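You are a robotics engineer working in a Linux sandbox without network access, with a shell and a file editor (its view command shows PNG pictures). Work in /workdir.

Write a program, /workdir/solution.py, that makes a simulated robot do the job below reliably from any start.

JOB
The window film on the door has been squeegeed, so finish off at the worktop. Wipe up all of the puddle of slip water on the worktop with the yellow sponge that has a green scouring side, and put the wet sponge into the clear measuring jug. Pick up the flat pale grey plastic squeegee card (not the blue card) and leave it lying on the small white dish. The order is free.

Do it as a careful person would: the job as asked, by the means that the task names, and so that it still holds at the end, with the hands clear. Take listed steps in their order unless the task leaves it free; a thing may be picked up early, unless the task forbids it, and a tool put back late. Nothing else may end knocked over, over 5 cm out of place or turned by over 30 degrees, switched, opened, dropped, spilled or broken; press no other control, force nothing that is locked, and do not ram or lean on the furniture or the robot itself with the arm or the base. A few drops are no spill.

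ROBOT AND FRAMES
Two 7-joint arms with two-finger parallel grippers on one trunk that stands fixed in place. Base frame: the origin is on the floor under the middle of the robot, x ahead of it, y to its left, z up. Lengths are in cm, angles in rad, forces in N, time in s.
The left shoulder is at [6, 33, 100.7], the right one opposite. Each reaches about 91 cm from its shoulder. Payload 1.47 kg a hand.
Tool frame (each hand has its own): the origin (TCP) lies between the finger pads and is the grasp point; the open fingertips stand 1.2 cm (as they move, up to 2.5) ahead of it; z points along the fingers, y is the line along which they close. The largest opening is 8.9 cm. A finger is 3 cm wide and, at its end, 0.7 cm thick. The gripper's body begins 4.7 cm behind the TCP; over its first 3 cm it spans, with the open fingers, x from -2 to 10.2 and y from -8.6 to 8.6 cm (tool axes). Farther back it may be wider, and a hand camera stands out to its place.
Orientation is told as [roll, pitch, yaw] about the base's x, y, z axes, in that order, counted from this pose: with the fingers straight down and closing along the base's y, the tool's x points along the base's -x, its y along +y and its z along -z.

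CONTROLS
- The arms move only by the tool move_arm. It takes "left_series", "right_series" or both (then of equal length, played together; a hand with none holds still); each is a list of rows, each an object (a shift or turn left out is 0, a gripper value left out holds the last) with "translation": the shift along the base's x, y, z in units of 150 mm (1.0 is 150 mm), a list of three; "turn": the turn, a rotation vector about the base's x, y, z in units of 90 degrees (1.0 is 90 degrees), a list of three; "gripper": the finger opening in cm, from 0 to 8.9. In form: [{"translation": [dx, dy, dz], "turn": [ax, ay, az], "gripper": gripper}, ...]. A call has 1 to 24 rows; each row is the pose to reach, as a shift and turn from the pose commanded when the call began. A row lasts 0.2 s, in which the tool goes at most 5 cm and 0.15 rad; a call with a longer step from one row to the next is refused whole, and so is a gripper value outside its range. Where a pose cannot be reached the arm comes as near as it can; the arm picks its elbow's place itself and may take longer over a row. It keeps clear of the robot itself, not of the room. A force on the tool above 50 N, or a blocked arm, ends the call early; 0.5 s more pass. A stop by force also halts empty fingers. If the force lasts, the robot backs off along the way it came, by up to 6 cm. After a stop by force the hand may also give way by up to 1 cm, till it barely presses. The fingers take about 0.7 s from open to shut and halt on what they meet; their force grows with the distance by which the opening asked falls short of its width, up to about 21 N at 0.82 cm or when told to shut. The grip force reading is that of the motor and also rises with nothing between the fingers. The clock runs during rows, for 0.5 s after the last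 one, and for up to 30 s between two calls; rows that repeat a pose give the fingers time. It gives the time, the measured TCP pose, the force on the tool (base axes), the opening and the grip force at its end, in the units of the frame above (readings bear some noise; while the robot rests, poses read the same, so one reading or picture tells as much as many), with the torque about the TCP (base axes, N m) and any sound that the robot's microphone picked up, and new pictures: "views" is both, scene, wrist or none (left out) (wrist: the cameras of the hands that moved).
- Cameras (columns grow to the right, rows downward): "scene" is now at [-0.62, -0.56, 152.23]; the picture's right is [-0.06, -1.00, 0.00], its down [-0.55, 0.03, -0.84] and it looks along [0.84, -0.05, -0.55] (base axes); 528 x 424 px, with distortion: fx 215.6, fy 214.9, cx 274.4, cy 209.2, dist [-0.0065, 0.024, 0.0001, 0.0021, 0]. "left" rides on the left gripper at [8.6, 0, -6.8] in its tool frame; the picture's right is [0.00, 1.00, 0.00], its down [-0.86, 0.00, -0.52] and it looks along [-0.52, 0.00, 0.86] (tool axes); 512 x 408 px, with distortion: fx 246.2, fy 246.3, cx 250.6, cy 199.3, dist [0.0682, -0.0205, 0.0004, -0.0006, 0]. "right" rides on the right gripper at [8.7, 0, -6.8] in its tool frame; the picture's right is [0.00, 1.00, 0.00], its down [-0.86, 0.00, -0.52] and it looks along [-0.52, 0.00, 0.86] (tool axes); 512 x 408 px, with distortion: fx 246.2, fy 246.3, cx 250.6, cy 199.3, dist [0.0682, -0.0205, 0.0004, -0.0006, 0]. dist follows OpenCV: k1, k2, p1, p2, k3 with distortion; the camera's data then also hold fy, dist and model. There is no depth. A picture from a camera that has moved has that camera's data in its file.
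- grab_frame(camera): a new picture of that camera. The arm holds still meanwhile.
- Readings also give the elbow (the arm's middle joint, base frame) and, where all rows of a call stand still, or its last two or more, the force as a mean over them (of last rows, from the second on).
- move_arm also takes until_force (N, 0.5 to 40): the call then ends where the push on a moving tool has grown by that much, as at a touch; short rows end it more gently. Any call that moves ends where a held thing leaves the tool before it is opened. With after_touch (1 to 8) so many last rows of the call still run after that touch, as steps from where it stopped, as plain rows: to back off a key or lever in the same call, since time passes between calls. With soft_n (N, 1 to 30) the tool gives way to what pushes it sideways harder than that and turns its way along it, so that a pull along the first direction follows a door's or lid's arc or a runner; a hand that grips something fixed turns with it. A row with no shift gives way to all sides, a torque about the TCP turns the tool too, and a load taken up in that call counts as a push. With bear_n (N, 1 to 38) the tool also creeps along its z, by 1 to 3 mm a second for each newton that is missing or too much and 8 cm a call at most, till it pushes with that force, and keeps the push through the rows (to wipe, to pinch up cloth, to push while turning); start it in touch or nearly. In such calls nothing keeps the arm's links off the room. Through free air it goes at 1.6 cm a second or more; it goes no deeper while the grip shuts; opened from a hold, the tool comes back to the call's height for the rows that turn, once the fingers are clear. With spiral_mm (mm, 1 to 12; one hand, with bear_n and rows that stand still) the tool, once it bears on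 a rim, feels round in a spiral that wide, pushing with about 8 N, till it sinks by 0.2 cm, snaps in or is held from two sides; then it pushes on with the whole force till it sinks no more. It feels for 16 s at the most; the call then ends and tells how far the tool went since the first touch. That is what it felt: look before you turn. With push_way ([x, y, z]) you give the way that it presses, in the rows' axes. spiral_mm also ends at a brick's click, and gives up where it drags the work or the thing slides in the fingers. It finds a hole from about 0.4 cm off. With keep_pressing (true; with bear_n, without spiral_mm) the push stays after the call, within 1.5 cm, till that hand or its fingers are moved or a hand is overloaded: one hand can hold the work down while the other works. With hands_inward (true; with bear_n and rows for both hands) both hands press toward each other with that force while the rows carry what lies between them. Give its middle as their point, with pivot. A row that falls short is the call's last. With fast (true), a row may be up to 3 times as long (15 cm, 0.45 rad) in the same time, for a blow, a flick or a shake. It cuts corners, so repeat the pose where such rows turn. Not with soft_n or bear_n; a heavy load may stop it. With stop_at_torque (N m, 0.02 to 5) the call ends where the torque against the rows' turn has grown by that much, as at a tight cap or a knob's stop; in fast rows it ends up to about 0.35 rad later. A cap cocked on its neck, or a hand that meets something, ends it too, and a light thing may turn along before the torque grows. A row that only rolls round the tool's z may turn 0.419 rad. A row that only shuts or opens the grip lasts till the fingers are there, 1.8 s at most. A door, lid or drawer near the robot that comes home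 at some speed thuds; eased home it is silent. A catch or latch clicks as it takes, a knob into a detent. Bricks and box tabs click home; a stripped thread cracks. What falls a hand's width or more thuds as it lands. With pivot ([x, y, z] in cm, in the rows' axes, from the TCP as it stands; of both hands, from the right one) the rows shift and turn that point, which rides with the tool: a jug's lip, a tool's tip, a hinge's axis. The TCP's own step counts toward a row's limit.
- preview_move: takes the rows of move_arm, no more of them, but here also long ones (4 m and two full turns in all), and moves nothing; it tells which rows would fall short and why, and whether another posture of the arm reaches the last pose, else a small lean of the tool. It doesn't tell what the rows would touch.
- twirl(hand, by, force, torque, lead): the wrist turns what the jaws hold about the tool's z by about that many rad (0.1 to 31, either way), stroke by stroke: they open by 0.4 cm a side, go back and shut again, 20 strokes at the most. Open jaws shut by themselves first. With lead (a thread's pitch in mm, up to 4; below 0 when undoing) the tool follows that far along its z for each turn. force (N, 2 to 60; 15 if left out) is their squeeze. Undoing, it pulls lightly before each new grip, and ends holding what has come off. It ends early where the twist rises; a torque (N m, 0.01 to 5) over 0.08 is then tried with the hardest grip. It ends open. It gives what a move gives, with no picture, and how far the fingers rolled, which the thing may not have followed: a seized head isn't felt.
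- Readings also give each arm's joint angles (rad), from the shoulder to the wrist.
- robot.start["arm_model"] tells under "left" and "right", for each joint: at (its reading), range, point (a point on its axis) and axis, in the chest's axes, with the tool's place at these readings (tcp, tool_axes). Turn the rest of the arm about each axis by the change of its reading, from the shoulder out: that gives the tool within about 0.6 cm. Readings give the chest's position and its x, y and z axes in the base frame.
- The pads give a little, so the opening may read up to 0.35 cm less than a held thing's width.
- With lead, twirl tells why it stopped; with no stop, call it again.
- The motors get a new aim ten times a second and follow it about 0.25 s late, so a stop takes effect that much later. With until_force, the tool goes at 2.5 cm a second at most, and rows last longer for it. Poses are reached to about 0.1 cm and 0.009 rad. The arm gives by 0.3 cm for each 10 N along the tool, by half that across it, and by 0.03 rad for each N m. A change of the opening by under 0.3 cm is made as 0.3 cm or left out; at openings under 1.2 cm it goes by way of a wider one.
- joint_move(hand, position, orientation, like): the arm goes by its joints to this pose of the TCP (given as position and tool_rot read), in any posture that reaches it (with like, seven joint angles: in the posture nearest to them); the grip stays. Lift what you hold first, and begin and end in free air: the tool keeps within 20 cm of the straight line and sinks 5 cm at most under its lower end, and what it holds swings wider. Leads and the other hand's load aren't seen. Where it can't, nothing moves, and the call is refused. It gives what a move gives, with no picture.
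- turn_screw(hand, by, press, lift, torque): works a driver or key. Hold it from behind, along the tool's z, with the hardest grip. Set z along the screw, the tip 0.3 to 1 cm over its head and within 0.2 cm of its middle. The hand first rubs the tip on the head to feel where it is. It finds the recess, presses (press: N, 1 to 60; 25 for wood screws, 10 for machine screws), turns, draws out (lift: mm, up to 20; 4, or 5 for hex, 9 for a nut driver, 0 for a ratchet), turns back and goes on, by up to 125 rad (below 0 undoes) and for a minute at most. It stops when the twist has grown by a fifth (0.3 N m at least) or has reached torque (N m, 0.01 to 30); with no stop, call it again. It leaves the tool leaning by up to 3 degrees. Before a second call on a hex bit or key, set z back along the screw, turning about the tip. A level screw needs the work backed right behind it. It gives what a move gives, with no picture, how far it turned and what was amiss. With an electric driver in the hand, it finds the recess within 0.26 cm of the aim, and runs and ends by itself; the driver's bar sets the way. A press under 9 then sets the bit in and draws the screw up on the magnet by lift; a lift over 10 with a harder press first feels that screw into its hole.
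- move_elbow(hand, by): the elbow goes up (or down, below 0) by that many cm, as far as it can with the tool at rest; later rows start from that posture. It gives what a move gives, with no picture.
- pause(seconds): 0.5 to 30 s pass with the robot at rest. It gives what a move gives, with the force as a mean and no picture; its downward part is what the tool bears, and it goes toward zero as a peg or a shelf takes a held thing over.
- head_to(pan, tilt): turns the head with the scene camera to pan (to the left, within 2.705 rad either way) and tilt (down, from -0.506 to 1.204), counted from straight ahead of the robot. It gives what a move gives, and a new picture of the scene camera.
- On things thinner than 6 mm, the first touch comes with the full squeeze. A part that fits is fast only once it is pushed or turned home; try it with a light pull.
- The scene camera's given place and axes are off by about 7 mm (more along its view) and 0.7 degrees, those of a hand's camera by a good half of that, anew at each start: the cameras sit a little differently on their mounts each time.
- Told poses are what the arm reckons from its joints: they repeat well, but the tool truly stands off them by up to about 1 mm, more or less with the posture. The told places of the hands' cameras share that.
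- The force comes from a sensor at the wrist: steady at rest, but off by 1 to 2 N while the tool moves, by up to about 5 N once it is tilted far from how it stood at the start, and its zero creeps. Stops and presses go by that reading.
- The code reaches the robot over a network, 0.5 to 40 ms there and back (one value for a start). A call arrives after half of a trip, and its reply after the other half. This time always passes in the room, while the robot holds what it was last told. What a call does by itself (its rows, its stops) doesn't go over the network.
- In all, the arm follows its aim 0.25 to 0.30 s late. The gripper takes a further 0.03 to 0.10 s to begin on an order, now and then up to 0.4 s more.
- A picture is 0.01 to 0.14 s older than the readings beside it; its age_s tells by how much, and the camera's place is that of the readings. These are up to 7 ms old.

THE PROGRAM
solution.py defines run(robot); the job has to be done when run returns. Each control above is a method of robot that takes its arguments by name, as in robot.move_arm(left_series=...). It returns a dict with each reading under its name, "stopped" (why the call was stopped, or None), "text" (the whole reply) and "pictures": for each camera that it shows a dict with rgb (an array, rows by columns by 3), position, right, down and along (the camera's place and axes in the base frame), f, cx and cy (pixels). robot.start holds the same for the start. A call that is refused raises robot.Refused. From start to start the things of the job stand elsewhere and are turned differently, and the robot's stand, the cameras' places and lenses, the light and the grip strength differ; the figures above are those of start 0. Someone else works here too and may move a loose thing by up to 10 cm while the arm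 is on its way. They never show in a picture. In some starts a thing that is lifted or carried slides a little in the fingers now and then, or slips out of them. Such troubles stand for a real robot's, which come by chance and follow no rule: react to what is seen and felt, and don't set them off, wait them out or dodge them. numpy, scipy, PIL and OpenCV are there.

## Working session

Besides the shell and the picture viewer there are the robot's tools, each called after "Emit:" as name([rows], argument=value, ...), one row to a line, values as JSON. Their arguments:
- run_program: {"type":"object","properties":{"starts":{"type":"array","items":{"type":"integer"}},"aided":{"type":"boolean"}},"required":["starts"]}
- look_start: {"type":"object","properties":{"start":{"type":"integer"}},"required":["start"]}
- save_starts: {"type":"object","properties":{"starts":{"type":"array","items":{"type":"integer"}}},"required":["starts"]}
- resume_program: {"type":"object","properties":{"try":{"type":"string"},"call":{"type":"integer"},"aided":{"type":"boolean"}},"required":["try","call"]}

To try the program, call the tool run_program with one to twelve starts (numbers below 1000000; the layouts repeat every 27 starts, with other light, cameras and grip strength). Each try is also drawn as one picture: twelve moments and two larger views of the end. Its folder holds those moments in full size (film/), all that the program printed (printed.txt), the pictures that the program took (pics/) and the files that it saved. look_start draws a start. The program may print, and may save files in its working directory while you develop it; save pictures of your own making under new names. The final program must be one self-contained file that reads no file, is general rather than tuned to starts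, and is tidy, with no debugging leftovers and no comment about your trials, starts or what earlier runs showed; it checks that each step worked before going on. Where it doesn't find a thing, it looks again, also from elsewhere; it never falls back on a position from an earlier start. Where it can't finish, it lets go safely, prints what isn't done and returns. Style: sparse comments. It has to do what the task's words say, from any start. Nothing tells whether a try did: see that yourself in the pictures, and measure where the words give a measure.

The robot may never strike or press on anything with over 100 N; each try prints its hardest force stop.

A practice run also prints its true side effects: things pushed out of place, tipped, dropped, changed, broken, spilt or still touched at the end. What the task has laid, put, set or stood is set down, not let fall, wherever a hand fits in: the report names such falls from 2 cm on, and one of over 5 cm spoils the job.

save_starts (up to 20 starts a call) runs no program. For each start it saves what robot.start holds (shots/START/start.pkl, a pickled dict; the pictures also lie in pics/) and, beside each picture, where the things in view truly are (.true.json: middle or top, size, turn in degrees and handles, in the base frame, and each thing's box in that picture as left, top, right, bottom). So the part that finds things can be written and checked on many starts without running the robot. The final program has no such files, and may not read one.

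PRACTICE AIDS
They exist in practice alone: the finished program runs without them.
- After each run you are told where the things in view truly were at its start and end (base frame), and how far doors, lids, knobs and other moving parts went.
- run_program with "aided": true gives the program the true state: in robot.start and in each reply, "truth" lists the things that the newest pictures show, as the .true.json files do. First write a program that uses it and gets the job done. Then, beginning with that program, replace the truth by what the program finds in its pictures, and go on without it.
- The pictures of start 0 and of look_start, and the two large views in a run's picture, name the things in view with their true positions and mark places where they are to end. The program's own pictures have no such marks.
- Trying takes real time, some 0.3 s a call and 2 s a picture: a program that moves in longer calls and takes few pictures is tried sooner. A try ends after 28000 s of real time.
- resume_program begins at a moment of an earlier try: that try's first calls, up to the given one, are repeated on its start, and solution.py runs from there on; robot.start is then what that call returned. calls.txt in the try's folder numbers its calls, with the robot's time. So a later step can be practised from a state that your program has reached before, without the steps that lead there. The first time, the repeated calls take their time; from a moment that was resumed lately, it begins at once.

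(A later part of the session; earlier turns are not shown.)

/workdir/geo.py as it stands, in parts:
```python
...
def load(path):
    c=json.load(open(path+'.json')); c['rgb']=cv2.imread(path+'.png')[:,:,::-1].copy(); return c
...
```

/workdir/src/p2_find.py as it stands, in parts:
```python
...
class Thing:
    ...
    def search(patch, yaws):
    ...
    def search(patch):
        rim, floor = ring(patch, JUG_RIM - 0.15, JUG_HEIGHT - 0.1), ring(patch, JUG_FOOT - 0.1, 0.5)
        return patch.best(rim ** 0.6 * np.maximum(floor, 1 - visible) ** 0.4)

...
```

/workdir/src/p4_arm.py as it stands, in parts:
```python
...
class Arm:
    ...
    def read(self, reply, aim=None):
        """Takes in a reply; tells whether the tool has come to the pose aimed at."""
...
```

```bash
cd /workdir && cat src/p5_job.py; cat mk.py debug_tail.py lg.sh rep.py
```

```text
class Job:
    def __init__(self, robot):
        self.robot = robot
        self.room = Room()
        self.things = self.room.things
        self.left, self.right = Arm(robot, "left", self.room), Arm(robot, "right", self.room)
        self.views = []
        self.puddle = None
        self.water = []

    # Finding and handling things

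    def survey(self):
        latest = {}
        for arm in (self.left, self.right):
            arm.swing_to_station()
            latest[arm.hand] = arm.look()
            self.views += [latest[arm.hand], arm.view(self.robot.start["pictures"][arm.hand])]
        self.room.find_edge(latest.values())
        for name, hand in (("sponge", "left"), ("jug", "left"), ("card", "right"), ("dish", "right")):
            self.sight(name, latest[hand])
        return True

    def sight(self, name, view, near=False, visible=0.85):
        """Tells whether the view shows the thing, and notes where."""
        if near:
            patch = Patch.around(self.things[name].xy, 11.5, 0.25, margin=7)
        else:
            patch = Patch((42, -72), (98, 66), 0.3) if name in ("card", "dish") else Patch((42, -36), (98, 70), 0.25)
        patch.allowed &= self.room.inland(patch.xy) > 0
        thing = FINDERS[name](view, patch, visible)
        if thing.score > 0.55:
            self.room.note(name, thing)
        return thing.score > 0.55

    def locate(self, name, arm):
        """Looks at a thing from above: first where it was last seen, then all along the worktop."""
        looks = [(self.things[name].xy, swing) for swing in (0.0, 0.6, -0.6)] if name in self.things else []
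        looks += [((x, arm.side * y), 0.0) for x, y in ((66, 25), (62, 0), (66, 48), (82, 25), (82, 48), (66, -15))]
        for xy, swing in looks:
            pose = arm.look_pose(xy, 38, swing)
            if pose is not None:
                arm.travel(pose)
                view = arm.look()
                if self.sight(name, view):
                    return view
        raise Trouble(f"the {name} is not to be seen")

    def approach(self, name, arm, choose, hover):
        """Hovers over the pose that `choose` gives for a thing, until a last look shows that it has not moved."""
        for _ in range(5):
            before, pose = self.things[name], choose()
            if pose is None:
                return None
            arm.travel(raised(pose, hover))
            if not self.sight(name, arm.look(), near=True, visible=0.7 if arm.load is None else 0.35):
                self.locate(name, arm)
                continue
            if arm.load is not None:
                self.things[name].yaw = before.yaw
            final = choose() if apart(before.xy, self.things[name].xy) < 1.2 else None
            if final and apart(pose[0], final[0]) < 2.5 and np.linalg.norm(turn_between(pose[1], final[1])) < 0.15:
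                arm.straight(raised(final, hover))
                return final
        raise Trouble(f"the hand does not line up with the {name}")

    def set_down(self, arm, pose):
        """Stands the held thing on the worktop."""
        arm.travel(raised(pose, 2.0))
        arm.straight(raised(pose, -0.2), step=0.2, touch=2.5)
        arm.release(min(arm.opening + 4.2, OPEN))
        arm.rise(5.0)
        arm.grip(OPEN)

    def free_spots(self, xy):
        """Dry places on the worktop, the nearest first."""
        spots = Patch((50, -56), (72, 46), 3.0).xy.reshape(-1, 2)
        spots = spots[self.room.inland(spots) > 7.5]
        for wet in self.water:
            spots = spots[spatial.cKDTree(wet).query(spots)[0] > 6]
        return sorted(spots, key=lambda spot: apart(spot, xy))

    def lay_aside(self, arm):
        gap, load = self.room.gauge(), arm.load
        for least, xy in product((2.0, 0.5), self.free_spots(load.middle(arm.pose))):
            turn = arm.outward(xy) - arm.outward(load.thing.xy)
            pose = load.pose(at(xy, load.thing.size[2] / 2), turned(turn * UP) @ load.level)
            if arm.clearance([raised(pose, 0.5), raised(pose, 3)], gap, arm.spheres(OPEN), least) > 0:
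                return self.set_down(arm, pose)
        raise Trouble(f"there is no free spot for the {load.name}")

    # The card

    def card_grasp(self):
        arm, card = self.right, self.things["card"]
        gap = self.room.gauge(ignore=("card", "dish"))
        rib = card.place(np.array([0, RIB_OFFSET, CARD_SIZE[2]]))
        for lean in (0.0, 0.1, 0.2, 0.3):
            choices = [turned(card.tilt) @ posture(yaw, lean, arm.outward(rib)) for yaw in (card.yaw, card.yaw + np.pi)]
            poses = [(rib - fingertip(3.4) * axes[:, 2], axes) for axes in choices]
            for pose in sorted(poses, key=lambda pose: abs(arm.twist(pose)[0])):
                if arm.clearance([pose, raised(pose, 4.5)], gap, hand_shape(3.4), 0.5) > 0:
                    return pose
        raise Trouble("the card cannot be reached")

    def take_card(self):
        arm = self.right
        grasp = self.approach("card", arm, self.card_grasp, 4.5)
        arm.straight(raised(grasp, 3.0), step=0.4, grip=3.4)
        if arm.straight(raised(grasp, 1.2), step=0.5, touch=4):
            raise Trouble("the fingers met something on their way down")
        if not arm.straight(raised(grasp, -0.8), step=0.1, touch=2):
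            raise Trouble("the fingers did not touch the card")
        arm.grip(0)
        if not 0.4 < arm.opening < 1.5:
            raise Trouble("the fingers missed the card's rib")
        arm.hold("card")
        arm.rise(3.0, step=0.6)

    def dish_pose(self):
        """The pose in which the held card lies on the dish."""
        arm, dish = self.right, self.things["dish"]
        gap = self.room.gauge(ignore=("dish",))
        hinge = heading(arm.outward(dish.xy) - np.pi / 2)
        for lean, turn in product((0.0, 0.1, 0.2, 0.3, 0.4), (0.0, 0.6, -0.6, 1.4, -1.4)):
            axes = turned(lean * hinge) @ turned(turn * UP) @ arm.load.level
            pose = arm.load.pose(at(dish.xy, DISH_HEIGHT + CARD_SIZE[2] / 2 + 4 * lean), axes)
            if abs(arm.twist(pose)[0]) < 2.4 and arm.clearance([pose, raised(pose, 2.5)], gap, arm.spheres(), 0.5) > 0:
                return pose
        raise Trouble("the dish cannot be reached")

    def lay_card(self):
        arm = self.right
        pose = self.approach("dish", arm, self.dish_pose, 2.5)
        if not arm.straight(raised(pose, -1.8), step=0.12, touch=2):
            raise Trouble("the dish was not felt under the card")
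        arm.release(2.5)
        arm.rise(4.0)
        arm.grip(OPEN)

    def card_is_on_dish(self):
        view = self.locate("card", self.right)
        card = self.things["card"]
        if not self.sight("dish", view):
            uncovered = view.without(balls(card.body(0.5), 0.7))
            if "dish" not in self.things or not self.sight("dish", uncovered, near=True, visible=0.35):
                self.locate("dish", self.right)
        return card.lift > 1.2 and np.linalg.norm(card.tilt) < 0.2 and apart(card.xy, self.things["dish"].xy) < 1.8

    def card_step(self):
        if self.right.load is None:
            if self.card_is_on_dish():
                return True
            self.take_card()
        self.lay_card()
        return False

    # The sponge

    def end_grasp(self, sponge, gap, least):
        """A grasp by the near end with the hand lying back, so that the sponge can go into the jug end first."""
        arm, (length, _, height) = self.left, sponge.size
        swing = wrap(sponge.yaw - arm.outward(sponge.xy), np.pi)
        yaw = arm.outward(sponge.xy) + swing
        place = at(sponge.xy, 1.7 + height / 2) - (length / 2 - 1.5) * heading(yaw)
        pose = place, posture(yaw + np.pi, WIPING_LEAN, yaw)
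        fits = abs(swing) < 0.45 and arm.clearance([pose, raised(pose, 5)], gap, hand_shape(OPEN), least) > 0
        return pose if fits else None

    def wiping_grasp(self):
        return self.end_grasp(self.things["sponge"], self.room.gauge(ignore=("sponge",)), 1.5)

    def fetching_grasp(self):
        """Any grasp across the sponge's middle, as upright as reach and room allow."""
        arm, sponge = self.left, self.things["sponge"]
        gap = self.room.gauge(ignore=("sponge",))
        wide = hand_shape(OPEN)
        sweep = np.vstack([hand_shape(sponge.size[1] - 1.2), wide])
        pitches, rolls = (0, 0.3, -0.3, 0.6, -0.6, 0.85, -0.85), (0, 0.15, -0.15, 0.3, -0.3)
        choices = []
        for flip, pitch, roll, skew in product((0.0, np.pi), pitches, rolls, (0, 0.3, -0.3)):
            yaw = sponge.yaw + flip + skew
            axes = turned(roll * heading(yaw)) @ posture(yaw + np.pi, pitch, yaw)
            lowest = (sweep[:, :3] @ axes[2] - sweep[:, 3]).min()
            pose = at(sponge.xy - 1.5 * axes[:2, 2], max(0.5 - lowest, sponge.size[2] - 1.5)), axes
            choices.append((abs(pitch) + 3 * abs(roll) + 3 * abs(skew) + 0.2 * abs(arm.twist(pose)[0]), pose))
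        for least, (_, pose) in product((2.0, 0.7), sorted(choices, key=lambda choice: choice[0])):
            if abs(arm.twist(pose)[0]) < 2.6 and arm.clearance([pose, raised(pose, 4.5)], gap, wide, least) > 0:
                return pose
        raise Trouble("the sponge cannot be reached")

    def close_on_sponge(self, grasp):
        arm = self.left
        if arm.straight(grasp, step=0.6, touch=4):
            raise Trouble("the fingers met something on their way down")
        arm.grip(0.77 * self.things["sponge"].size[1])
        if arm.squeeze < 1.5:
            raise Trouble("the fingers missed the sponge")
        arm.hold("sponge")
        arm.rise(2.0, step=0.7)

    def staging_pose(self):
        """The pose that sets the held sponge down where it can be taken by its end."""
        arm, load = self.left, self.left.load
        gap, spheres = self.room.gauge(), arm.spheres(OPEN)
        for least, xy, swing in product((3.0, 1.8), self.free_spots(load.thing.xy), (0.0, 0.3, -0.3)):
            yaw = arm.outward(xy) + swing
            if self.end_grasp(Thing(xy, yaw, load.thing.size), gap, least) is None:
                continue
            short = wrap(yaw - bearing(load.level[:, 1]) - np.pi / 2, np.pi)
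            for turn in (short, short - np.sign(short) * np.pi):
                pose = load.pose(at(xy, load.thing.size[2] / 2), turned(turn * UP) @ load.level)
                if abs(arm.twist(pose)[0]) < 2.6 and arm.clearance([raised(pose, 1), raised(pose, 6)], gap, spheres, least) > 0:
                    return pose
        raise Trouble("there is no free spot for the sponge")

    def take_sponge(self):
        arm = self.left
        for _ in range(3):
            self.locate("sponge", arm)
            grasp = self.approach("sponge", arm, self.wiping_grasp, 5.0)
            if grasp is not None:
                return self.close_on_sponge(grasp)
            self.close_on_sponge(self.approach("sponge", arm, self.fetching_grasp, 4.5))
            self.set_down(arm, self.staging_pose())
        raise Trouble("the sponge could not be brought into place")

    # The puddle

    def find_puddle(self):
        """Searches the views so far, then looks along the worktop."""
        patch = Patch((42, -45), (96, 64), 0.25)
        for arm, y in ((None, 0), (self.right, 0), (self.left, 0), (self.right, -25), (self.left, 25)):
            pose = arm and arm.look_pose((68, y), 32)
            if pose:
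                arm.travel(pose)
                self.views.append(arm.look())
                arm.retire()
            self.water = [wet for wet in self.room.water(self.views, patch)[:1] if len(wet) * patch.step ** 2 > 15]
            if self.water:
                self.puddle = self.water[0].mean(axis=0)
                return True
        raise Trouble("the puddle is not to be seen")

    def wiping_pose(self, place, yaw):
        return self.left.load.pose(place, posture(yaw + np.pi, WIPING_LEAN, yaw))

    def strokes(self, wet):
        """Poses that take the sponge to and fro over a wet patch, from the side with the most room."""
        arm, (length, _, height) = self.left, self.left.load.thing.size
        gap, centre = self.room.gauge(), at(wet.mean(axis=0), height / 2)
        choices = []
        for swing in (0.0, 0.2, -0.2, 0.4, -0.4, 0.6, -0.6):
            yaw = arm.outward(centre) + swing
            frame = turned(yaw * UP)
            along, across = ((wet - centre[:2]) @ frame[:2, :2]).T
            near, far = min(along.min() + length / 4, -1.5), max(along.max() - length / 4, 1.5)
            right, left = min(across.min() + 0.5, -2.5), max(across.max() - 0.5, 2.5)
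            corners = [(near, left), (near, right), (0, right), (0, left), (far, left), (far, right), (0, right), (0, left)]
            poses = [self.wiping_pose(centre + frame @ [*corner, 0], yaw) for corner in corners]
            free = arm.clearance([raised(pose, 0.5) for pose in poses], gap, arm.spheres(), 0.0)
            choices.append((min(free, 2.5) - 0.2 * abs(swing), poses))
            if free > 2.5:
                break
        free, poses = max(choices, key=lambda choice: choice[0])
        if free == -np.inf:
            raise Trouble("there is no room to wipe")
        return poses

    def wipe(self, wet):
        arm, poses = self.left, self.strokes(wet)
        arm.travel(raised(poses[0], 2.0))
        arm.straight(raised(poses[0], -0.35), step=0.15, touch=4)
        sink = np.clip(arm.pose[0][2] - poses[0][0][2] - 0.2, -0.45, 0.3)
        corners = [raised(pose, sink) for pose in poses * 3]
        arm.follow([pose for a, b in zip([arm.pose] + corners, corners) for pose in arm.blend(a, b, 1.0)])
        arm.rise(2.5, step=0.7)

    def step_aside(self):
        """Takes the sponge out of the way, so that both cameras see where the puddle was."""
        arm, gap = self.left, self.room.gauge()
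        for distance, swing in product((16, 13, 20), (-0.6, -1.0, -0.2, -1.5, 0.3, 0.8, -2.0, 1.4)):
            spot = at(self.puddle, 4.5) - distance * heading(arm.outward(self.puddle) + swing)
            pose = self.wiping_pose(spot, arm.outward(spot))
            if self.room.inland(spot) > 5 and arm.clearance([pose], gap, arm.spheres(), 3.0) > 0:
                return arm.travel(pose)
        raise Trouble("there is no room to step aside")

    def water_left(self):
        self.step_aside()
        hand = placed(self.left.spheres(), self.left.pose)
        views = [self.left.look(), self.right.look().without(hand)]
        self.right.travel(self.right.look_pose(self.puddle + [10, -16], 30) or raised(self.right.station, -8))
        views.append(self.right.look().without(hand))
        self.right.retire()
        found = self.room.water(views, Patch.around(self.puddle, 16, 0.2))
        return [wet for wet in found if apart(wet.mean(axis=0), self.puddle) < 11]

    def puddle_step(self):
        if self.left.load is None:
            self.locate("jug", self.left)
            self.take_sponge()
        for wet in self.water:
            self.wipe(wet)
        self.water = self.water_left()
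        return not self.water

    # The jug

    def reach_down(self, hover, gap):
        """How far the hand can sink from a pose over the jug and still let the sponge go."""
        spheres = self.left.spheres(self.left.load.thing.size[1] + 0.4)
        depths = np.arange(0, 16, 0.25)
        free = np.minimum.accumulate(gap(np.array([placed(spheres, raised(hover, -depth)) for depth in depths])))
        return depths[free > 0.35].max(initial=0)

    def jug_pose(self):
        """A pose over the jug from which the sponge goes deep into it, end first."""
        arm, jug, gap = self.left, self.things["jug"], self.room.gauge()
        for enough, lean, swing in product((8, 6), (0.5, 0.6, 0.7, 0.8), (-0.55, 0.55, -1.0, 1.0, -1.5, 1.5)):
            yaw = arm.outward(jug.xy) + swing
            hover = arm.load.pose(at(jug.xy, JUG_HEIGHT + 7.0), posture(yaw, lean, yaw))
            depth = self.reach_down(hover, gap)
            if depth > enough and arm.clearance([hover, raised(hover, -depth)], gap, arm.spheres(), 0.0) > 0:
                return hover
        raise Trouble("the jug cannot be reached")

    def put_in_jug(self):
        arm = self.left
        below_rim = TOP + JUG_HEIGHT + 4.0 - arm.load.middle(arm.pose)[2]
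        if below_rim > 0:
            arm.travel(raised(arm.pose, below_rim))
        hover = self.approach("jug", arm, self.jug_pose, 0.0)
        if arm.straight(raised(hover, -self.reach_down(hover, self.room.gauge())), step=0.5, touch=2.5):
            if arm.load.middle(arm.pose)[2] > TOP + JUG_HEIGHT:
                raise Trouble("the sponge caught on the jug")
            arm.rise(0.7)
        arm.release(arm.load.thing.size[1] + 0.4)
        arm.straight(hover)
        arm.grip(OPEN)

    def sponge_is_in_jug(self):
        view = self.locate("jug", self.left)
        patch = Patch.around(self.things["jug"].xy, JUG_FOOT, 0.2)
        return is_sponge(view.plan(patch, 5.0))[patch.allowed].mean() > 0.15

    def jug_step(self):
        if self.left.load is None:
            if self.sponge_is_in_jug():
                return True
            self.take_sponge()
        self.put_in_jug()
        return False

    # The whole job

    def back_off(self, arm):
        """Goes up and clear after a mishap; an empty hand opens."""
        height = arm.pose[0][2] - TOP
        in_jug = "jug" in self.things and apart(arm.pose[0], self.things["jug"].xy) < JUG_RIM + 1
        clear = JUG_HEIGHT + 8 if in_jug else 6 if arm.load else 9
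        if arm.load is None and height < 7:
            arm.grip(min(arm.opening + 1.5, OPEN))
        if height < clear - 0.5:
            arm.rise(clear - height)
        if arm.load is None:
            arm.grip(OPEN)

    def clear_away(self, arm):
        if arm.load is not None:
            self.lay_aside(arm)
        arm.retire()
        return True

    def persist(self, step, arm, tries):
        """Repeats a step until it tells that it is done."""
        for _ in range(tries):
            try:
                if step():
                    return True
            except (Trouble, self.robot.Refused) as trouble:
                print(f"Trying again: {trouble}.")
                with suppress(Trouble, self.robot.Refused):
                    self.back_off(arm)
        return False

    def work(self):
        """Does the job and returns what is left undone."""
        left, right = self.left, self.right
        if not self.persist(self.survey, left, 2):
            return ["the worktop could not be looked over"]
        found = self.persist(self.find_puddle, left, 2)
        laid = self.persist(self.card_step, right, 9)
        self.persist(lambda: self.clear_away(right), right, 3)
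        wiped = found and self.persist(self.puddle_step, left, 9)
        stowed = self.persist(self.jug_step, left, 9)
        clear = self.persist(lambda: self.clear_away(left), left, 3)
        laid = laid and self.persist(self.card_step, right, 5)
        clear = self.persist(lambda: self.clear_away(right), right, 3) and clear
        results = {"the card is not on the dish": laid, "the puddle is not all wiped up": wiped,
                   "the sponge is not in the jug": stowed, "a hand is not clear": clear}
        return [failing for failing, done in results.items() if not done]


def run(robot):
    undone = Job(robot).work()
    print(f"Not done: {'; '.join(undone)}." if undone else "Done.")
import sys, dev
s=dev.build()
if 'final' not in sys.argv: s+=open('/workdir/debug_tail.py').read()
open('/workdir/solution.py','w').write(s); compile(s,'solution.py','exec'); print(len(dev.build().split('\n')),'lines')


# ---- development only ----
import functools, time as _time, traceback
_log = open("dbg.txt", "w")
_state = {"truth": {}, "clock": 0, "calls": 0}
def _say(*a):
    print(f"[{_state['calls']:3d} {_state['clock']:6.1f}]", *a, file=_log, flush=True)
def _short(v):
    if isinstance(v, Thing): return f"Thing({np.round(v.xy,1)}, {np.degrees(v.yaw):.0f}, h{v.size[2]:.1f}+{v.lift:.1f}, t{np.degrees(np.linalg.norm(v.tilt)):.0f}, s{v.score:.2f})"
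    if isinstance(v, tuple) and len(v) == 2 and getattr(v[1], "shape", None) == (3, 3):
        y, t = split_posture(v[1]); return f"{np.round(v[0],1)} yaw{np.degrees(y):.0f} lean{np.degrees(np.linalg.norm(t)):.0f}>{np.degrees(bearing(t))+90:.0f}"
    if isinstance(v, list) and v and isinstance(v[0], np.ndarray): return str([(len(w), np.round(w.mean(0), 1).tolist()) for w in v])
    if isinstance(v, list): return f"list{len(v)}"
    if isinstance(v, (str, bool, int, float, np.bool_)) or v is None: return str(v)
    return type(v).__name__
def _wrap(owner, name):
    f = owner[name] if isinstance(owner, dict) else getattr(owner, name)
    @functools.wraps(f)
    def g(*a, **k):
        t = _time.process_time()
        try:
            r = f(*a, **k)
        except Exception as e:
            _say(name, *[_short(x) for x in a[1:]], "RAISED", repr(e)[:200]); raise
        _say(name, *[_short(x) for x in a[1:] if not isinstance(x, (View, Patch, Arm))], "->", _short(r), f"({_time.process_time()-t:.1f}s)")
        return r
    if isinstance(owner, dict): owner[name] = g
    else: setattr(owner, name, g)
for _n in list(FINDERS): _wrap(FINDERS, _n)
for _n in "card_grasp dish_pose wiping_grasp fetching_grasp staging_pose water_left find_puddle lay_aside jug_pose card_is_on_dish sponge_is_in_jug take_card lay_card take_sponge wipe put_in_jug back_off".split():
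    if hasattr(Job, _n): _wrap(Job, _n)
_wrap(Arm, "plan")
class _Robot:
    def __init__(self, robot): self._r = robot
    def __getattr__(self, name):
        f = getattr(self._r, name)
        if name in ("start", "Refused"): return f
        def g(**k):
            _state["calls"] += 1
            r = f(**k)
            _state["clock"] = r.get("clock", _state["clock"])
            h = k.get("hand") or ("left" if "left_series" in k else "right" if "right_series" in k else None)
            if h:
                extra = [l for l in r["text"].split("\n") if any(w in l for w in ("heard", "reach", "short"))]
                _say("   ", name, h, len(k.get(h + "_series", [])), r[h + "_position"], "F", r[h + "_contact_force"], "o", r[h + "_opening"], r[h + "_grasp_force"], "q", np.round(r[h + "_joint angles"], 1).tolist(), (r["stopped"] or "")[:75], *[e[:120] for e in extra])
            else:
                _say("   ", name, k.get("camera"), *[f"{t['name']}{t['centre']}" for t in r.get("truth", []) if t["name"] in ("sponge", "measuring jug", "plastic card", "key dish")])
            return r
        return g
_run = run
def run(robot):
    try:
        _run(_Robot(robot))
    except Exception:
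        _say(traceback.format_exc()); print("CRASH", traceback.format_exc()[-300:])
#!/bin/bash
# lg.sh run from to : compact log between call numbers
awk -v a=$2 -v b=$3 '{n=substr($0,2,3)+0; if(n>=a&&n<=b)print}' runs/$1/dbg.txt | sed -E 's/ q \[[^]]*\]//; s/\([0-9.]+s\)$//; s/measuring //; s/plastic //; s/key //; s/ +/ /g; s/stopped in row/row/; s/\((left|right) hand\)//; s/the force on the tool changed.*/touch/; s/^\[ ?([0-9]+) [0-9.]+\]/\1/; s/move_arm //; s/grab_frame/pic/' | grep -v -E "${4:- plan \[}" | cut -c1-170
import sys,glob,re,os
import numpy as np
for d in sorted(glob.glob(f'/workdir/runs/{sys.argv[1]}_start*'),key=lambda s:int(s.split('start')[1])):
    L=open(d+'/dbg.txt').read().split('\n'); P=open(d+'/printed.txt').read().strip().split('\n')
    t=[l for l in L if l.startswith('[')][-1][:12]
    J3=max(abs(float(m.split(',')[2])) for l in L for m in re.findall(r' q \[([^]]*)\]',l))
    n=lambda k:sum(k in l for l in L)
    ev=[]; last={}; held=set()
    for l in L:
        c=l[1:4].strip()
        if 'take_card ->' in l: held.add('card')
        if re.search(r' move_arm left .* o [345]\.',l): held.add('sponge')
        for nm,v in re.findall(r'(sponge|jug|card|dish)\[([-0-9., ]+)\]',l):
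            v=np.array([float(x) for x in v.split(',')])
            if nm in last and nm not in held and np.linalg.norm(v[:2]-last[nm][:2])>0.8: ev.append(f'{c}:{nm} moved {np.linalg.norm(v[:2]-last[nm][:2]):.1f}')
            last[nm]=v
        if 'RAISED' in l and (not ev or not ev[-1].startswith(c+':!')): ev.append(c+':!'+l.split('RAISED')[1][10:70].rstrip("')"))
        if 'heard' in l: ev.append(c+':'+l.split('heard')[1][:40])
    print(os.path.basename(d)[9:],P[-1][:80],t,f"fetch{n('staging_pose')} wipe{n('] wipe ')} elb{n('move_elbow')} J3={J3}",'|','; '.join(ev[:int(sys.argv[2]) if len(sys.argv)>2 else 8]))
```

```bash
cd /workdir && ./lg.sh 015_start65 48 66 zzz | head -70; echo ------; ./lg.sh 015_start69 60 74 zzz | head -60; cat dev.py
```

```text
48 left 23 [60.87, 2.31, 94.17] F [1.1, 1.4, 2.7] o 4.72 5.0 
49 left 23 [63.84, -0.53, 94.16] F [0.7, 1.6, 3.1] o 4.72 5.5 
50 left 15 [64.09, 3.23, 94.14] F [-1.0, -2.0, 3.2] o 4.72 4.9 
51 left 5 [64.17, 3.38, 96.52] F [-0.2, 0.0, -0.6] o 4.69 4.2 
51 wipe ndarray -> None 
51 plan [55.1 13.9 97.2] yaw159 lean52>-21 -> list6 
52 left 7 [55.14, 13.91, 97.09] F [-0.2, -0.3, -0.1] o 4.69 4.2 
53 pic left sponge[58.4, 12.8, 94.9] jug[58.8, 41.4, 98.2] card[67.8, -49.7, 93.7] dish[67.7, -49.9, 92.2]
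54 pic right sponge[58.4, 12.8, 95.0] jug[58.8, 41.4, 98.2] card[67.8, -49.7, 93.7] dish[67.7, -49.9, 92.2]
54 plan [ 66.8 -19.5 110.5] yaw-167 lean34>13 -> list11 
55 right 12 [66.79, -19.49, 110.5] F [1.4, -0.1, 0.6] o 8.89 0.0 
56 pic right sponge[58.4, 12.9, 94.9] jug[58.8, 41.4, 98.2] card[67.8, -49.7, 93.7] dish[67.7, -49.9, 92.2]
56 plan [ 50. -28.5 129. ] yaw-174 lean43>6 -> list11 
57 right 12 [49.99, -28.49, 128.97] F [1.6, -0.3, 0.3] o 8.89 0.0 
57 water_left -> list0 
57 plan [ 55.1 13.9 111.2] yaw159 lean52>-21 -> list6 
58 left 7 [55.16, 13.92, 111.05] F [-0.4, 0.1, -0.6] o 4.69 3.9 
59 move_elbow left 0 [55.16, 13.9, 111.1] F [-0.2, -0.2, -0.3] o 4.69 3.7 
59 jug_pose -> [ 56.2 42.6 115.7] yaw-21 lean29>-21 
59 plan [ 56.2 42.6 115.7] yaw-21 lean29>-21 RAISED Trouble('there is no free way')
59 put_in_jug RAISED Trouble('there is no free way')
59 back_off -> None 
59 plan [ 55.1 13.9 111.2] yaw159 lean52>-21 -> list1 
60 left 2 [55.15, 13.9, 111.1] F [-0.2, -0.2, -0.1] o 4.69 4.1 
60 jug_pose -> [ 56.2 42.6 115.7] yaw-21 lean29>-21 
60 plan [ 56.2 42.6 115.7] yaw-21 lean29>-21 RAISED Trouble('there is no free way')
60 put_in_jug RAISED Trouble('there is no free way')
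60 back_off -> None 
60 jug_pose -> [ 56.2 42.6 115.7] yaw-21 lean29>-21 
60 plan [ 56.2 42.6 115.7] yaw-21 lean29>-21 RAISED Trouble('there is no free way')
60 put_in_jug RAISED Trouble('there is no free way')
60 back_off -> None 
60 jug_pose -> [ 56.2 42.6 115.7] yaw-21 lean29>-21 
60 plan [ 56.2 42.6 115.7] yaw-21 lean29>-21 RAISED Trouble('there is no free way')
60 put_in_jug RAISED Trouble('there is no free way')
60 back_off -> None 
60 jug_pose -> [ 56.2 42.6 115.7] yaw-21 lean29>-21 
60 plan [ 56.2 42.6 115.7] yaw-21 lean29>-21 RAISED Trouble('there is no free way')
60 put_in_jug RAISED Trouble('there is no free way')
60 back_off -> None 
60 jug_pose -> [ 56.2 42.6 115.7] yaw-21 lean29>-21 
60 plan [ 56.2 42.6 115.7] yaw-21 lean29>-21 RAISED Trouble('there is no free way')
60 put_in_jug RAISED Trouble('there is no free way')
60 back_off -> None 
60 jug_pose -> [ 56.2 42.6 115.7] yaw-21 lean29>-21 
60 plan [ 56.2 42.6 115.7] yaw-21 lean29>-21 RAISED Trouble('there is no free way')
60 put_in_jug RAISED Trouble('there is no free way')
60 back_off -> None 
60 jug_pose -> [ 56.2 42.6 115.7] yaw-21 lean29>-21 
60 plan [ 56.2 42.6 115.7] yaw-21 lean29>-21 RAISED Trouble('there is no free way')
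60 put_in_jug RAISED Trouble('there is no free way')
60 back_off -> None 
60 jug_pose -> [ 56.2 42.6 115.7] yaw-21 lean29>-21 
60 plan [ 56.2 42.6 115.7] yaw-21 lean29>-21 RAISED Trouble('there is no free way')
60 put_in_jug RAISED Trouble('there is no free way')
60 back_off -> None 
60 plan [56.1 13.7 96.3] yaw167 lean52>-13 -> list6 
61 left 7 [56.13, 13.73, 96.21] F [-0.3, 0.2, -0.2] o 4.69 3.8 
62 left 13 [56.1, 13.66, 94.54] F [-0.5, -0.1, 1.4] o 4.69 4.4 row 12 : touch
63 left 3 [56.13, 13.76, 94.51] F [-0.2, -0.3, 0.1] o 8.89 0.0 
64 left 7 [56.12, 13.71, 99.51] F [-0.3, -0.2, -0.2] o 8.89 0.0 
65 left 3 [56.11, 13.71, 99.5] F [-0.2, -0.3, -0.1] o 8.89 0.1 
65 lay_aside -> None 
65 plan [ 50. 28.5 129. ] yaw174 lean43>-6 -> list14 
66 left 15 [50.01, 28.62, 128.95] F [-0.3, -0.1, -0.2] o 8.89 0.1 
------
60 left 5 [64.34, 2.83, 96.66] F [0.2, 0.7, 0.0] o 4.72 4.0 
60 wipe ndarray -> None 
60 plan [55.4 13.5 97.2] yaw158 lean52>-22 -> list7 
61 left 8 [55.35, 13.56, 97.1] F [0.0, 0.8, -0.4] o 4.72 4.4 
62 pic left sponge[58.5, 12.3, 95.1] jug[66.1, 34.6, 98.2] card[69.8, -46.6, 93.7] dish[70.1, -46.1, 92.2]
63 pic right sponge[58.5, 12.3, 95.1] jug[66.1, 34.6, 98.2] card[69.8, -46.6, 93.7] dish[70.1, -46.1, 92.2]
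63 plan [ 67. -19.8 110.5] yaw-168 lean34>12 -> list11 
64 right 12 [66.98, -19.75, 110.42] F [0.5, -0.1, -0.3] o 8.88 0.0 
65 pic right sponge[58.5, 12.3, 95.1] jug[66.1, 34.6, 98.2] card[69.8, -46.6, 93.7] dish[70.1, -46.1, 92.2]
65 plan [ 50. -28.5 129. ] yaw-174 lean43>6 -> list11 
66 right 12 [50.0, -28.58, 128.95] F [0.5, -0.1, -0.3] o 8.88 0.0 
66 water_left -> list0 
66 plan [ 55.4 13.5 111.2] yaw158 lean52>-22 -> list7 
67 left 8 [55.32, 13.53, 111.13] F [-0.3, 0.8, -0.6] o 4.72 4.0 
68 move_elbow left 0 [55.34, 13.53, 111.12] F [-0.6, 0.6, -0.5] o 4.72 4.3 
68 jug_pose -> [ 66.1 34. 115.7] yaw-31 lean29>-31 
68 plan [ 66.1 34. 115.7] yaw-31 lean29>-31 RAISED Trouble('there is no free way')
68 put_in_jug RAISED Trouble('there is no free way')
68 back_off -> None 
68 plan [ 55.4 13.5 111.2] yaw158 lean52>-22 -> list1 
69 left 2 [55.33, 13.53, 111.11] F [-0.3, 0.6, -0.4] o 4.72 4.6 
69 jug_pose -> [ 66.1 34. 115.7] yaw-31 lean29>-31 
69 plan [ 66.1 34. 115.7] yaw-31 lean29>-31 RAISED Trouble('there is no free way')
69 put_in_jug RAISED Trouble('there is no free way')
69 back_off -> None 
69 jug_pose -> [ 66.1 34. 115.7] yaw-31 lean29>-31 
69 plan [ 66.1 34. 115.7] yaw-31 lean29>-31 RAISED Trouble('there is no free way')
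69 put_in_jug RAISED Trouble('there is no free way')
69 back_off -> None 
69 jug_pose -> [ 66.1 34. 115.7] yaw-31 lean29>-31 
69 plan [ 66.1 34. 115.7] yaw-31 lean29>-31 RAISED Trouble('there is no free way')
69 put_in_jug RAISED Trouble('there is no free way')
69 back_off -> None 
69 jug_pose -> [ 66.1 34. 115.7] yaw-31 lean29>-31 
69 plan [ 66.1 34. 115.7] yaw-31 lean29>-31 RAISED Trouble('there is no free way')
69 put_in_jug RAISED Trouble('there is no free way')
69 back_off -> None 
69 jug_pose -> [ 66.1 34. 115.7] yaw-31 lean29>-31 
69 plan [ 66.1 34. 115.7] yaw-31 lean29>-31 RAISED Trouble('there is no free way')
69 put_in_jug RAISED Trouble('there is no free way')
69 back_off -> None 
69 jug_pose -> [ 66.1 34. 115.7] yaw-31 lean29>-31 
69 plan [ 66.1 34. 115.7] yaw-31 lean29>-31 RAISED Trouble('there is no free way')
69 put_in_jug RAISED Trouble('there is no free way')
69 back_off -> None 
69 jug_pose -> [ 66.1 34. 115.7] yaw-31 lean29>-31 
69 plan [ 66.1 34. 115.7] yaw-31 lean29>-31 RAISED Trouble('there is no free way')
69 put_in_jug RAISED Trouble('there is no free way')
69 back_off -> None 
69 jug_pose -> [ 66.1 34. 115.7] yaw-31 lean29>-31 
69 plan [ 66.1 34. 115.7] yaw-31 lean29>-31 RAISED Trouble('there is no free way')
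69 put_in_jug RAISED Trouble('there is no free way')
69 back_off -> None 
69 plan [56. 13.3 96.3] yaw173 lean52>-7 -> list6 
70 left 7 [55.99, 13.34, 96.2] F [-0.5, 0.7, -0.2] o 4.72 4.3 
71 move_elbow left 0 [55.98, 13.36, 96.2] F [-0.5, 0.5, -0.3] o 4.72 4.6 
72 left 13 [56.02, 13.31, 94.49] F [-0.7, 0.5, 1.3] o 4.75 4.7 row 12 : touch
73 left 3 [56.03, 13.34, 94.44] F [-0.6, 0.4, 0.1] o 8.88 0.1 
74 left 7 [56.02, 13.35, 99.47] F [-0.4, 0.6, -0.1] o 8.88 0.2 
import glob
def build(parts=None):
    return ''.join(open(f).read() for f in sorted(glob.glob('/workdir/src/p*.py')) if parts is None or int(f.split('/p')[-1][0]) in parts)
```

```bash
cd /workdir && ls; ls shots | tr '\n' ' '; ls runs/015_start65 runs/015_start65/pics | head -50; grep -E "^\[ ?(5[1-9]|60) " runs/015_start65/dbg.txt | grep " q " | sed -E 's/F \[[^]]*\]//' | cut -c1-170; grep -E "^\[ ?(6[0-9]) " runs/015_start69/dbg.txt | grep " q " | sed -E 's/F \[[^]]*\]//' | cut -c1-170
```

```text
base.py
data.py
debug_tail.py
dev.py
exp1.py
exp2.py
exp3.py
exp4.py
exp5.py
exp6.py
exp7.py
exp8.py
exp_grip.py
exp_grip2.py
geo.py
hov.py
inhand.py
inhand2.py
lg.sh
mk.py
mont.py
pics
rep.py
rep.sh
runs
shots
solution.py
src
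src_v1
start0
summ.py
t1.py
t2.py
t3.py
t4.py
t5.py
t6.py
t7.py
t8.py
t9.py
view
0 1 10 11 12 13 14 15 16 17 18 19 2 20 21 22 23 24 25 26 3 4 5 6 7 8 9 runs/015_start65:
calls.txt
dbg.txt
film
film.png
pics
printed.txt
solution.py

runs/015_start65/pics:
000_left.json
000_left.png
000_right.json
000_right.png
000_scene.json
000_scene.png
002_left.json
002_left.png
005_right.json
005_right.png
007_right.json
007_right.png
010_right.json
010_right.png
020_right.json
020_right.png
022_right.json
022_right.png
025_right.json
025_right.png
027_right.json
027_right.png
030_right.json
030_right.png
039_right.json
039_right.png
043_left.json
043_left.png
045_left.json
045_left.png
048_left.json
048_left.png
070_left.json
070_left.png
071_right.json
071_right.png
074_right.json
074_right.png
091_right.json
091_right.png
[ 51  113.5]     move_arm left 5 [64.17, 3.38, 96.52]  o 4.69 4.2 q [-2.4, -0.4, 2.6, 1.9, -1.4, -0.4, 1.4] 
[ 52  115.6]     move_arm left 7 [55.14, 13.91, 97.09]  o 4.69 4.2 q [-1.0, -0.2, 1.2, 2.5, -0.9, -0.4, 0.8] 
[ 55  118.7]     move_arm right 12 [66.79, -19.49, 110.5]  o 8.89 0.0 q [0.1, 0.1, 0.1, 1.8, -0.0, 0.7, 0.0] 
[ 57  121.7]     move_arm right 12 [49.99, -28.49, 128.97]  o 8.89 0.0 q [0.1, -0.5, 0.0, 1.9, 0.0, 1.0, -0.0] 
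[ 58  123.9]     move_arm left 7 [55.16, 13.92, 111.05]  o 4.69 3.9 q [-1.1, -0.3, 1.1, 1.9, -2.2, -0.6, 2.3] 
[ 59  124.9]     move_elbow left 0 [55.16, 13.9, 111.1]  o 4.69 3.7 q [-1.0, -0.3, 1.1, 1.9, -2.4, -0.6, 2.5] 
[ 60  140.7]     move_arm left 2 [55.15, 13.9, 111.1]  o 4.69 4.1 q [-1.0, -0.3, 1.1, 1.9, -2.4, -0.6, 2.5] 
[ 60  136.2]     move_arm left 5 [64.34, 2.83, 96.66]  o 4.72 4.0 q [0.0, 0.4, 0.3, 1.9, -1.6, -0.1, 1.3] 
[ 61  138.7]     move_arm left 8 [55.35, 13.56, 97.1]  o 4.72 4.4 q [-1.5, 0.0, 1.8, 2.2, -2.7, -0.1, 2.6] 
[ 64  141.8]     move_arm right 12 [66.98, -19.75, 110.42]  o 8.88 0.0 q [0.0, 0.1, 0.2, 1.8, -0.0, 0.7, 0.0] 
[ 66  144.9]     move_arm right 12 [50.0, -28.58, 128.95]  o 8.88 0.0 q [-0.0, -0.5, 0.1, 1.9, 0.1, 1.0, -0.1] 
[ 67  149.4]     move_arm left 8 [55.32, 13.53, 111.13]  o 4.72 4.0 q [-1.1, -0.3, 1.1, 1.9, -2.3, -0.6, 2.4] 
[ 68  150.3]     move_elbow left 0 [55.34, 13.53, 111.12]  o 4.72 4.3 q [-1.0, -0.3, 1.1, 1.9, -2.4, -0.6, 2.5] 
[ 69  166.0]     move_arm left 2 [55.33, 13.53, 111.11]  o 4.72 4.6 q [-1.0, -0.3, 1.1, 1.9, -2.4, -0.6, 2.5] 
```

```bash
cd /workdir && for d in runs/01[345]_start*; do python3 - "$d" <<'E'
import sys,re
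d=sys.argv[1]
L=open(d+'/dbg.txt').read().split('\n')
last=None; out=[]
for l in L:
    m=re.search(r'(move_arm|move_elbow|joint_move) left .* q (\[[^]]*\])',l)
    if m: last=m.group(2).replace(', ',' ')
    for k in ('take_sponge ->','] wipe ','water_left ->'):
        if k in l: out.append(last)
print(d[5:],*out[:3])
E
done; python3 -c "
import pickle
s=pickle.load(open('/workdir/shots/0/start.pkl','rb')); m=s['arm_model']['left']; print(m['range']); print(m['point'], m['tcp'])"
```

```text
013_start57 [0.1 0.1 0.2 2.4 0.0 -0.3 -0.0] [0.2 0.3 0.3 2.1 0.0 -0.2 -0.1]
014_start54 [0.3 0.3 -0.1 2.2 -0.3 -0.2 0.3] [0.3 0.4 0.2 2.0 -0.2 -0.2 0.1]
014_start55
014_start56 [0.1 0.1 0.2 2.4 0.1 -0.3 -0.1] [0.2 0.4 0.2 2.0 0.1 -0.1 -0.2]
014_start58 [0.2 0.2 0.2 2.0 2.1 -0.1 -2.1] [-0.1 0.6 0.8 1.7 1.8 -0.4 -2.0]
014_start59 [-0.7 -0.3 1.2 2.6 -0.1 -0.3 0.4] [0.3 0.4 0.3 2.0 0.3 -0.2 -0.4]
014_start60 [0.6 0.3 -0.4 1.9 -1.6 -0.1 1.7] [0.1 0.5 0.2 1.9 -0.9 -0.1 0.7]
014_start61 [-0.1 -0.2 0.2 2.8 -0.2 -0.4 0.2] [0.1 0.2 0.3 2.2 -0.0 -0.2 -0.1]
014_start62 [0.1 0.2 0.1 2.3 0.0 -0.3 -0.1] [0.2 0.3 0.3 2.2 0.0 -0.2 -0.1]
014_start63 [0.7 0.2 -0.1 2.3 -0.2 -0.3 0.2] [1.3 0.4 -0.8 2.0 -1.1 0.3 1.7]
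015_start55 [0.2 0.3 0.1 2.2 0.0 -0.2 -0.1] [0.3 0.4 0.2 2.0 0.0 -0.2 -0.1] [0.2 0.1 0.1 2.5 0.1 -0.3 -0.1]
015_start60 [0.6 0.3 -0.4 1.9 -1.6 -0.1 1.7] [0.1 0.5 0.3 1.9 -1.0 -0.1 0.8] [1.3 0.1 -1.1 2.4 -0.7 -0.3 0.7]
015_start64 [-0.4 -0.2 0.9 2.4 -1.7 0.1 1.9] [-0.3 0.4 0.7 1.9 -1.7 0.0 1.3] [-1.5 0.1 1.8 2.3 -2.2 -0.0 2.0]
015_start65 [-1.2 -0.2 1.5 2.6 -0.2 -0.3 0.4] [-2.4 -0.4 2.6 1.9 -1.4 -0.4 1.4] [-1.0 -0.2 1.2 2.5 -0.9 -0.4 0.8]
015_start66 [0.7 -0.0 -0.2 2.6 0.1 -0.3 -0.1] [0.2 0.3 0.2 2.1 -0.3 -0.2 0.2] [0.4 -0.1 -0.0 2.6 -0.0 -0.3 0.0]
015_start67 [0.9 0.1 -0.9 2.5 -0.4 -0.3 0.4] [0.3 0.3 -0.0 2.2 -0.8 -0.2 0.7] [0.8 -0.1 -0.4 2.7 0.4 -0.3 -0.4]
015_start68 [0.5 -0.1 -0.0 2.7 -0.1 -0.4 0.0] [0.3 0.4 0.2 2.0 -0.2 -0.2 0.1] [0.5 0.0 -0.1 2.5 -0.1 -0.3 0.0]
015_start69 [0.0 0.3 0.2 2.0 -1.6 0.2 1.7] [0.0 0.4 0.3 1.9 -1.6 -0.1 1.3] [-1.5 0.0 1.8 2.2 -2.7 -0.1 2.6]
015_start70 [-0.5 -0.2 0.6 2.5 -1.5 0.3 1.9] [-0.3 0.4 0.6 2.0 -1.8 -0.0 1.5] [-2.1 0.2 2.2 2.3 -2.3 -0.0 2.2]
015_start71 [0.9 -0.0 -0.7 2.3 1.7 0.2 -1.9] [1.0 0.5 -0.5 1.8 1.5 0.1 -1.3] [1.2 0.1 -0.7 2.1 2.2 -0.1 -2.1]
015_start72 [0.7 -0.2 -0.3 2.7 0.2 -0.3 -0.2] [0.3 0.3 0.1 2.1 -0.8 -0.2 0.6] [0.9 -0.1 -0.5 2.6 0.2 -0.3 -0.2]
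015_start73 [0.1 0.2 0.2 2.0 1.5 0.2 -1.7] [0.2 0.4 0.4 1.7 2.2 -0.2 -2.3] [2.2 0.0 -1.8 2.2 2.9 -0.1 -2.8]
[[-3.05433, 3.05433], [-2.02458, 2.05949], [-3.05433, 3.05433], [-0.05236, 3.15905], [-3.05433, 3.05433], [-1.65806, 3.10669], [-3.05433, 3.05433]]
[[6.0, 33.0, 0.0], [6.0, 33.0, 0.0], [-1.85, 23.73, 26.67], [1.65, 27.0, 28.83], [23.08, 46.6, 48.57], [23.08, 46.6, 48.57], [28.61, 51.79, 38.86]] [28.6, 51.78, 23.88]
```

```bash
cd /workdir && cat exp_grip2.py; for d in runs/019_start*; do echo $d; head -c 700 $d/printed.txt; echo; done | head -80; cat hov.py t9.py
```

```text
def _edge(robot):
    im = robot.grab_frame(camera="left")["pictures"]["left"]["rgb"].astype(float)
    g = np.log(im[..., 1] + 5) - np.log(im[..., 0] + 5)
    def e(p):
        s = np.abs(np.diff(p)); i = s.argmax(); k = np.arange(max(i - 2, 0), min(i + 3, len(s))); return (k * s[k] ** 2).sum() / (s[k] ** 2).sum()
    return f"{80 + e(g[80:200, 240:262].mean(1)):.0f}"

def _run(robot):
    job = Job(robot); job.survey(); arm = job.left
    for k in range(4):
        info = ""
        try:
            job.locate("sponge", arm)
            grasp = job.approach("sponge", arm, job.fetching_grasp, 4.5)
            arm.straight(grasp, step=0.6); arm.grip(0); arm.grip(0)
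            info = f"o={arm.opening} g={arm.squeeze}"
            arm.hold("sponge"); t0 = _state["clock"]
            arm.rise(4.0)
            p = arm.pose; q = (p[0] + [-2, 0, 0], p[1]); r = (q[0] + [0, -4, 0], q[1])
            while _state["clock"] - t0 < 45:
                info += " " + _edge(robot)
                arm.follow([x for k in range(6) for x in arm.blend(r if k else arm.pose, q, 1.5) + arm.blend(q, r, 1.5)])
            print(info, "HELD")
            job.set_down(arm, grasp)
        except Trouble as e:
            print(info, e, _state["clock"] - t0)
            if arm.load: arm.release(OPEN)
            job.back_off(arm)
runs/019_start58
o=2.44 g=22.6 174 173 173 173 172 HELD
o=2.44 g=22.7 175 175 175 175 175 HELD
o=2.44 g=23.1 177 176 176 176 176 HELD
o=2.39 g=23.3 175 175 173 174 172 HELD

runs/019_start66
o=2.12 g=26.0 163 162 165 164 163 HELD
o=2.24 g=26.0 193 191 191 191 191 HELD
o=2.16 g=26.1 152 156 158 156 156 HELD
o=2.12 g=26.1 162 174 174 173 174 HELD

import glob,re,numpy as np,geo,dev,os
S={}; exec(dev.build(),S); globals().update({k:v for k,v in S.items() if not k.startswith('__')})
camR=np.array([[0,1,0],[-0.857,0,-0.515],[-0.515,0,0.857]])
def shots(d):
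    fs=[f for f in sorted(glob.glob(d+'/pics/*.png')) if not os.path.basename(f).startswith('000')]
    st={}; out=[]; i=0
    for l in open(d+'/dbg.txt'):
        m=re.search(r'(move_arm|joint_move|move_elbow) (left|right) \d+ \[([^]]*)\] F .* o ([0-9.]+) ',l)
        if m: st[m[2]]=(np.array(eval(m[3])),float(m[4]))
        m=re.search(r'grab_frame (left|right)',l)
        if m:
            tr={n:np.array(eval(v)) for n,v in re.findall(r'(sponge|jug|card|dish)\[([-0-9., ]+)\]',l)}
            out.append(dict(f=fs[i][:-4],hand=m[1],tcp=st[m[1]][0],o=st[m[1]][1],tr=tr,call=int(l[1:4]))); i+=1
    return out
_err={}
def view(s,first):
    v=View(geo.load(s['f'])); k=first['f']
    if k not in _err:
        w=View(geo.load(k)); R=w.axes.T@camR; _err[k]=w.mount_error(first['tcp'],R)
    R=v.axes.T@camR; v.origin=v.origin+_err[k]@v.axes
    return v,(s['tcp'],R)
def dish_set(runs):
    for d in runs:
        sh=[s for s in shots(d) if s['hand']=='right']; n=0
        for s in sh:
            if s['o']<1 and s['tcp'][2]<100 and 'dish' in s['tr'] and s['tr']['dish'][2]>90 and n<3:
                v,pose=view(s,sh[0]); n+=1
                mid=(s['tr']['card']-pose[0])@pose[1]; mid[2]=2.62
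                sp=np.vstack([hand_shape(0.8),balls(box((9,6.2,0))+mid,0.5)])
                yield d[-11:],s,v.without(placed(sp,pose))
def jug_set(runs):
    for d in runs:
        sh=[s for s in shots(d) if s['hand']=='left']; n=0
        for s in sh:
            if 4<s['o']<5.5 and 113<s['tcp'][2]<117 and n<8:
                v,pose=view(s,sh[0]); n+=1
                mid=(s['tr']['sponge']-pose[0])@pose[1]
                pts=box((8,5,2.2))@turned(np.array([0,-1,0])*(np.pi/2-WIPING_LEAN)).T
                yield d[-11:],s,v.without(placed(np.vstack([hand_shape(4.7),balls(pts+mid,0.5)]),pose))
RUNS=sorted(glob.glob('/workdir/runs/01[345]_start*'))
from hov import *
import pickle,json
D=[]
for name,s,v in jug_set(RUNS):
    # jug axis from the run's own full view
    L=[l for l in open('/workdir/runs/'+name+'/dbg.txt') if ' jug 0.85' in l][1]
    xy=np.array([float(x) for x in re.search(r'\[([^]]*)\]',L.split('Thing')[1])[1].split()])
    D.append((name,s['call'],v,xy,s['tr']['sponge'][:2]))
def ring(v,p,r,h,faint,blur,vis):
    plan=v.plan(p,h); sm=cv2.GaussianBlur(plan,(0,0),blur/p.step)
    sl=np.nan_to_num(np.gradient(sm,p.step,axis=0)+1j*np.gradient(sm,p.step,axis=1)); w=np.array([1,2,.7])
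    e=(sl**2)@w/(np.abs(sl)**2@w+faint**2); o,_=face((2*r,2*r),0,p.step,True)
    return outline_match(e,o,vis), slide(e!=0,np.abs(o))
for step,blur,faint,vis in ((0.25,0.16,0.08,0.35),(0.1,0.16,0.08,0.35),(0.1,0.08,0.08,0.5),(0.1,0.08,0.2,0.5),(0.1,0.06,0.3,0.5)):
    T=[];F=[];E=[];Sn=[]
    for name,c,v,xy,sp in D:
        p=Patch.around(sp,11.5,step,7); sc,seen=ring(v,p,5.88,14.4,faint,blur,vis); d=np.linalg.norm(p.xy-xy,axis=-1)
        if apart(xy,sp)>2: continue
        T.append(sc[d<0.7].max()); F.append(sc[(d>1.2)&p.allowed].max()); E.append(d[d<0.7][sc[d<0.7].argmax()]); Sn.append(seen[d<0.3].mean())
    T,F=np.array(T),np.array(F)
    print(step,blur,faint,vis,len(T),'true',np.percentile(T,[0,10,50]).round(2),'false',np.percentile(F,[50,90,100]).round(2),'wrong',(F>T).sum(),'err',np.percentile(E,[50,100]).round(2),'seen',np.percentile(Sn,[0,50]).round(2))
```

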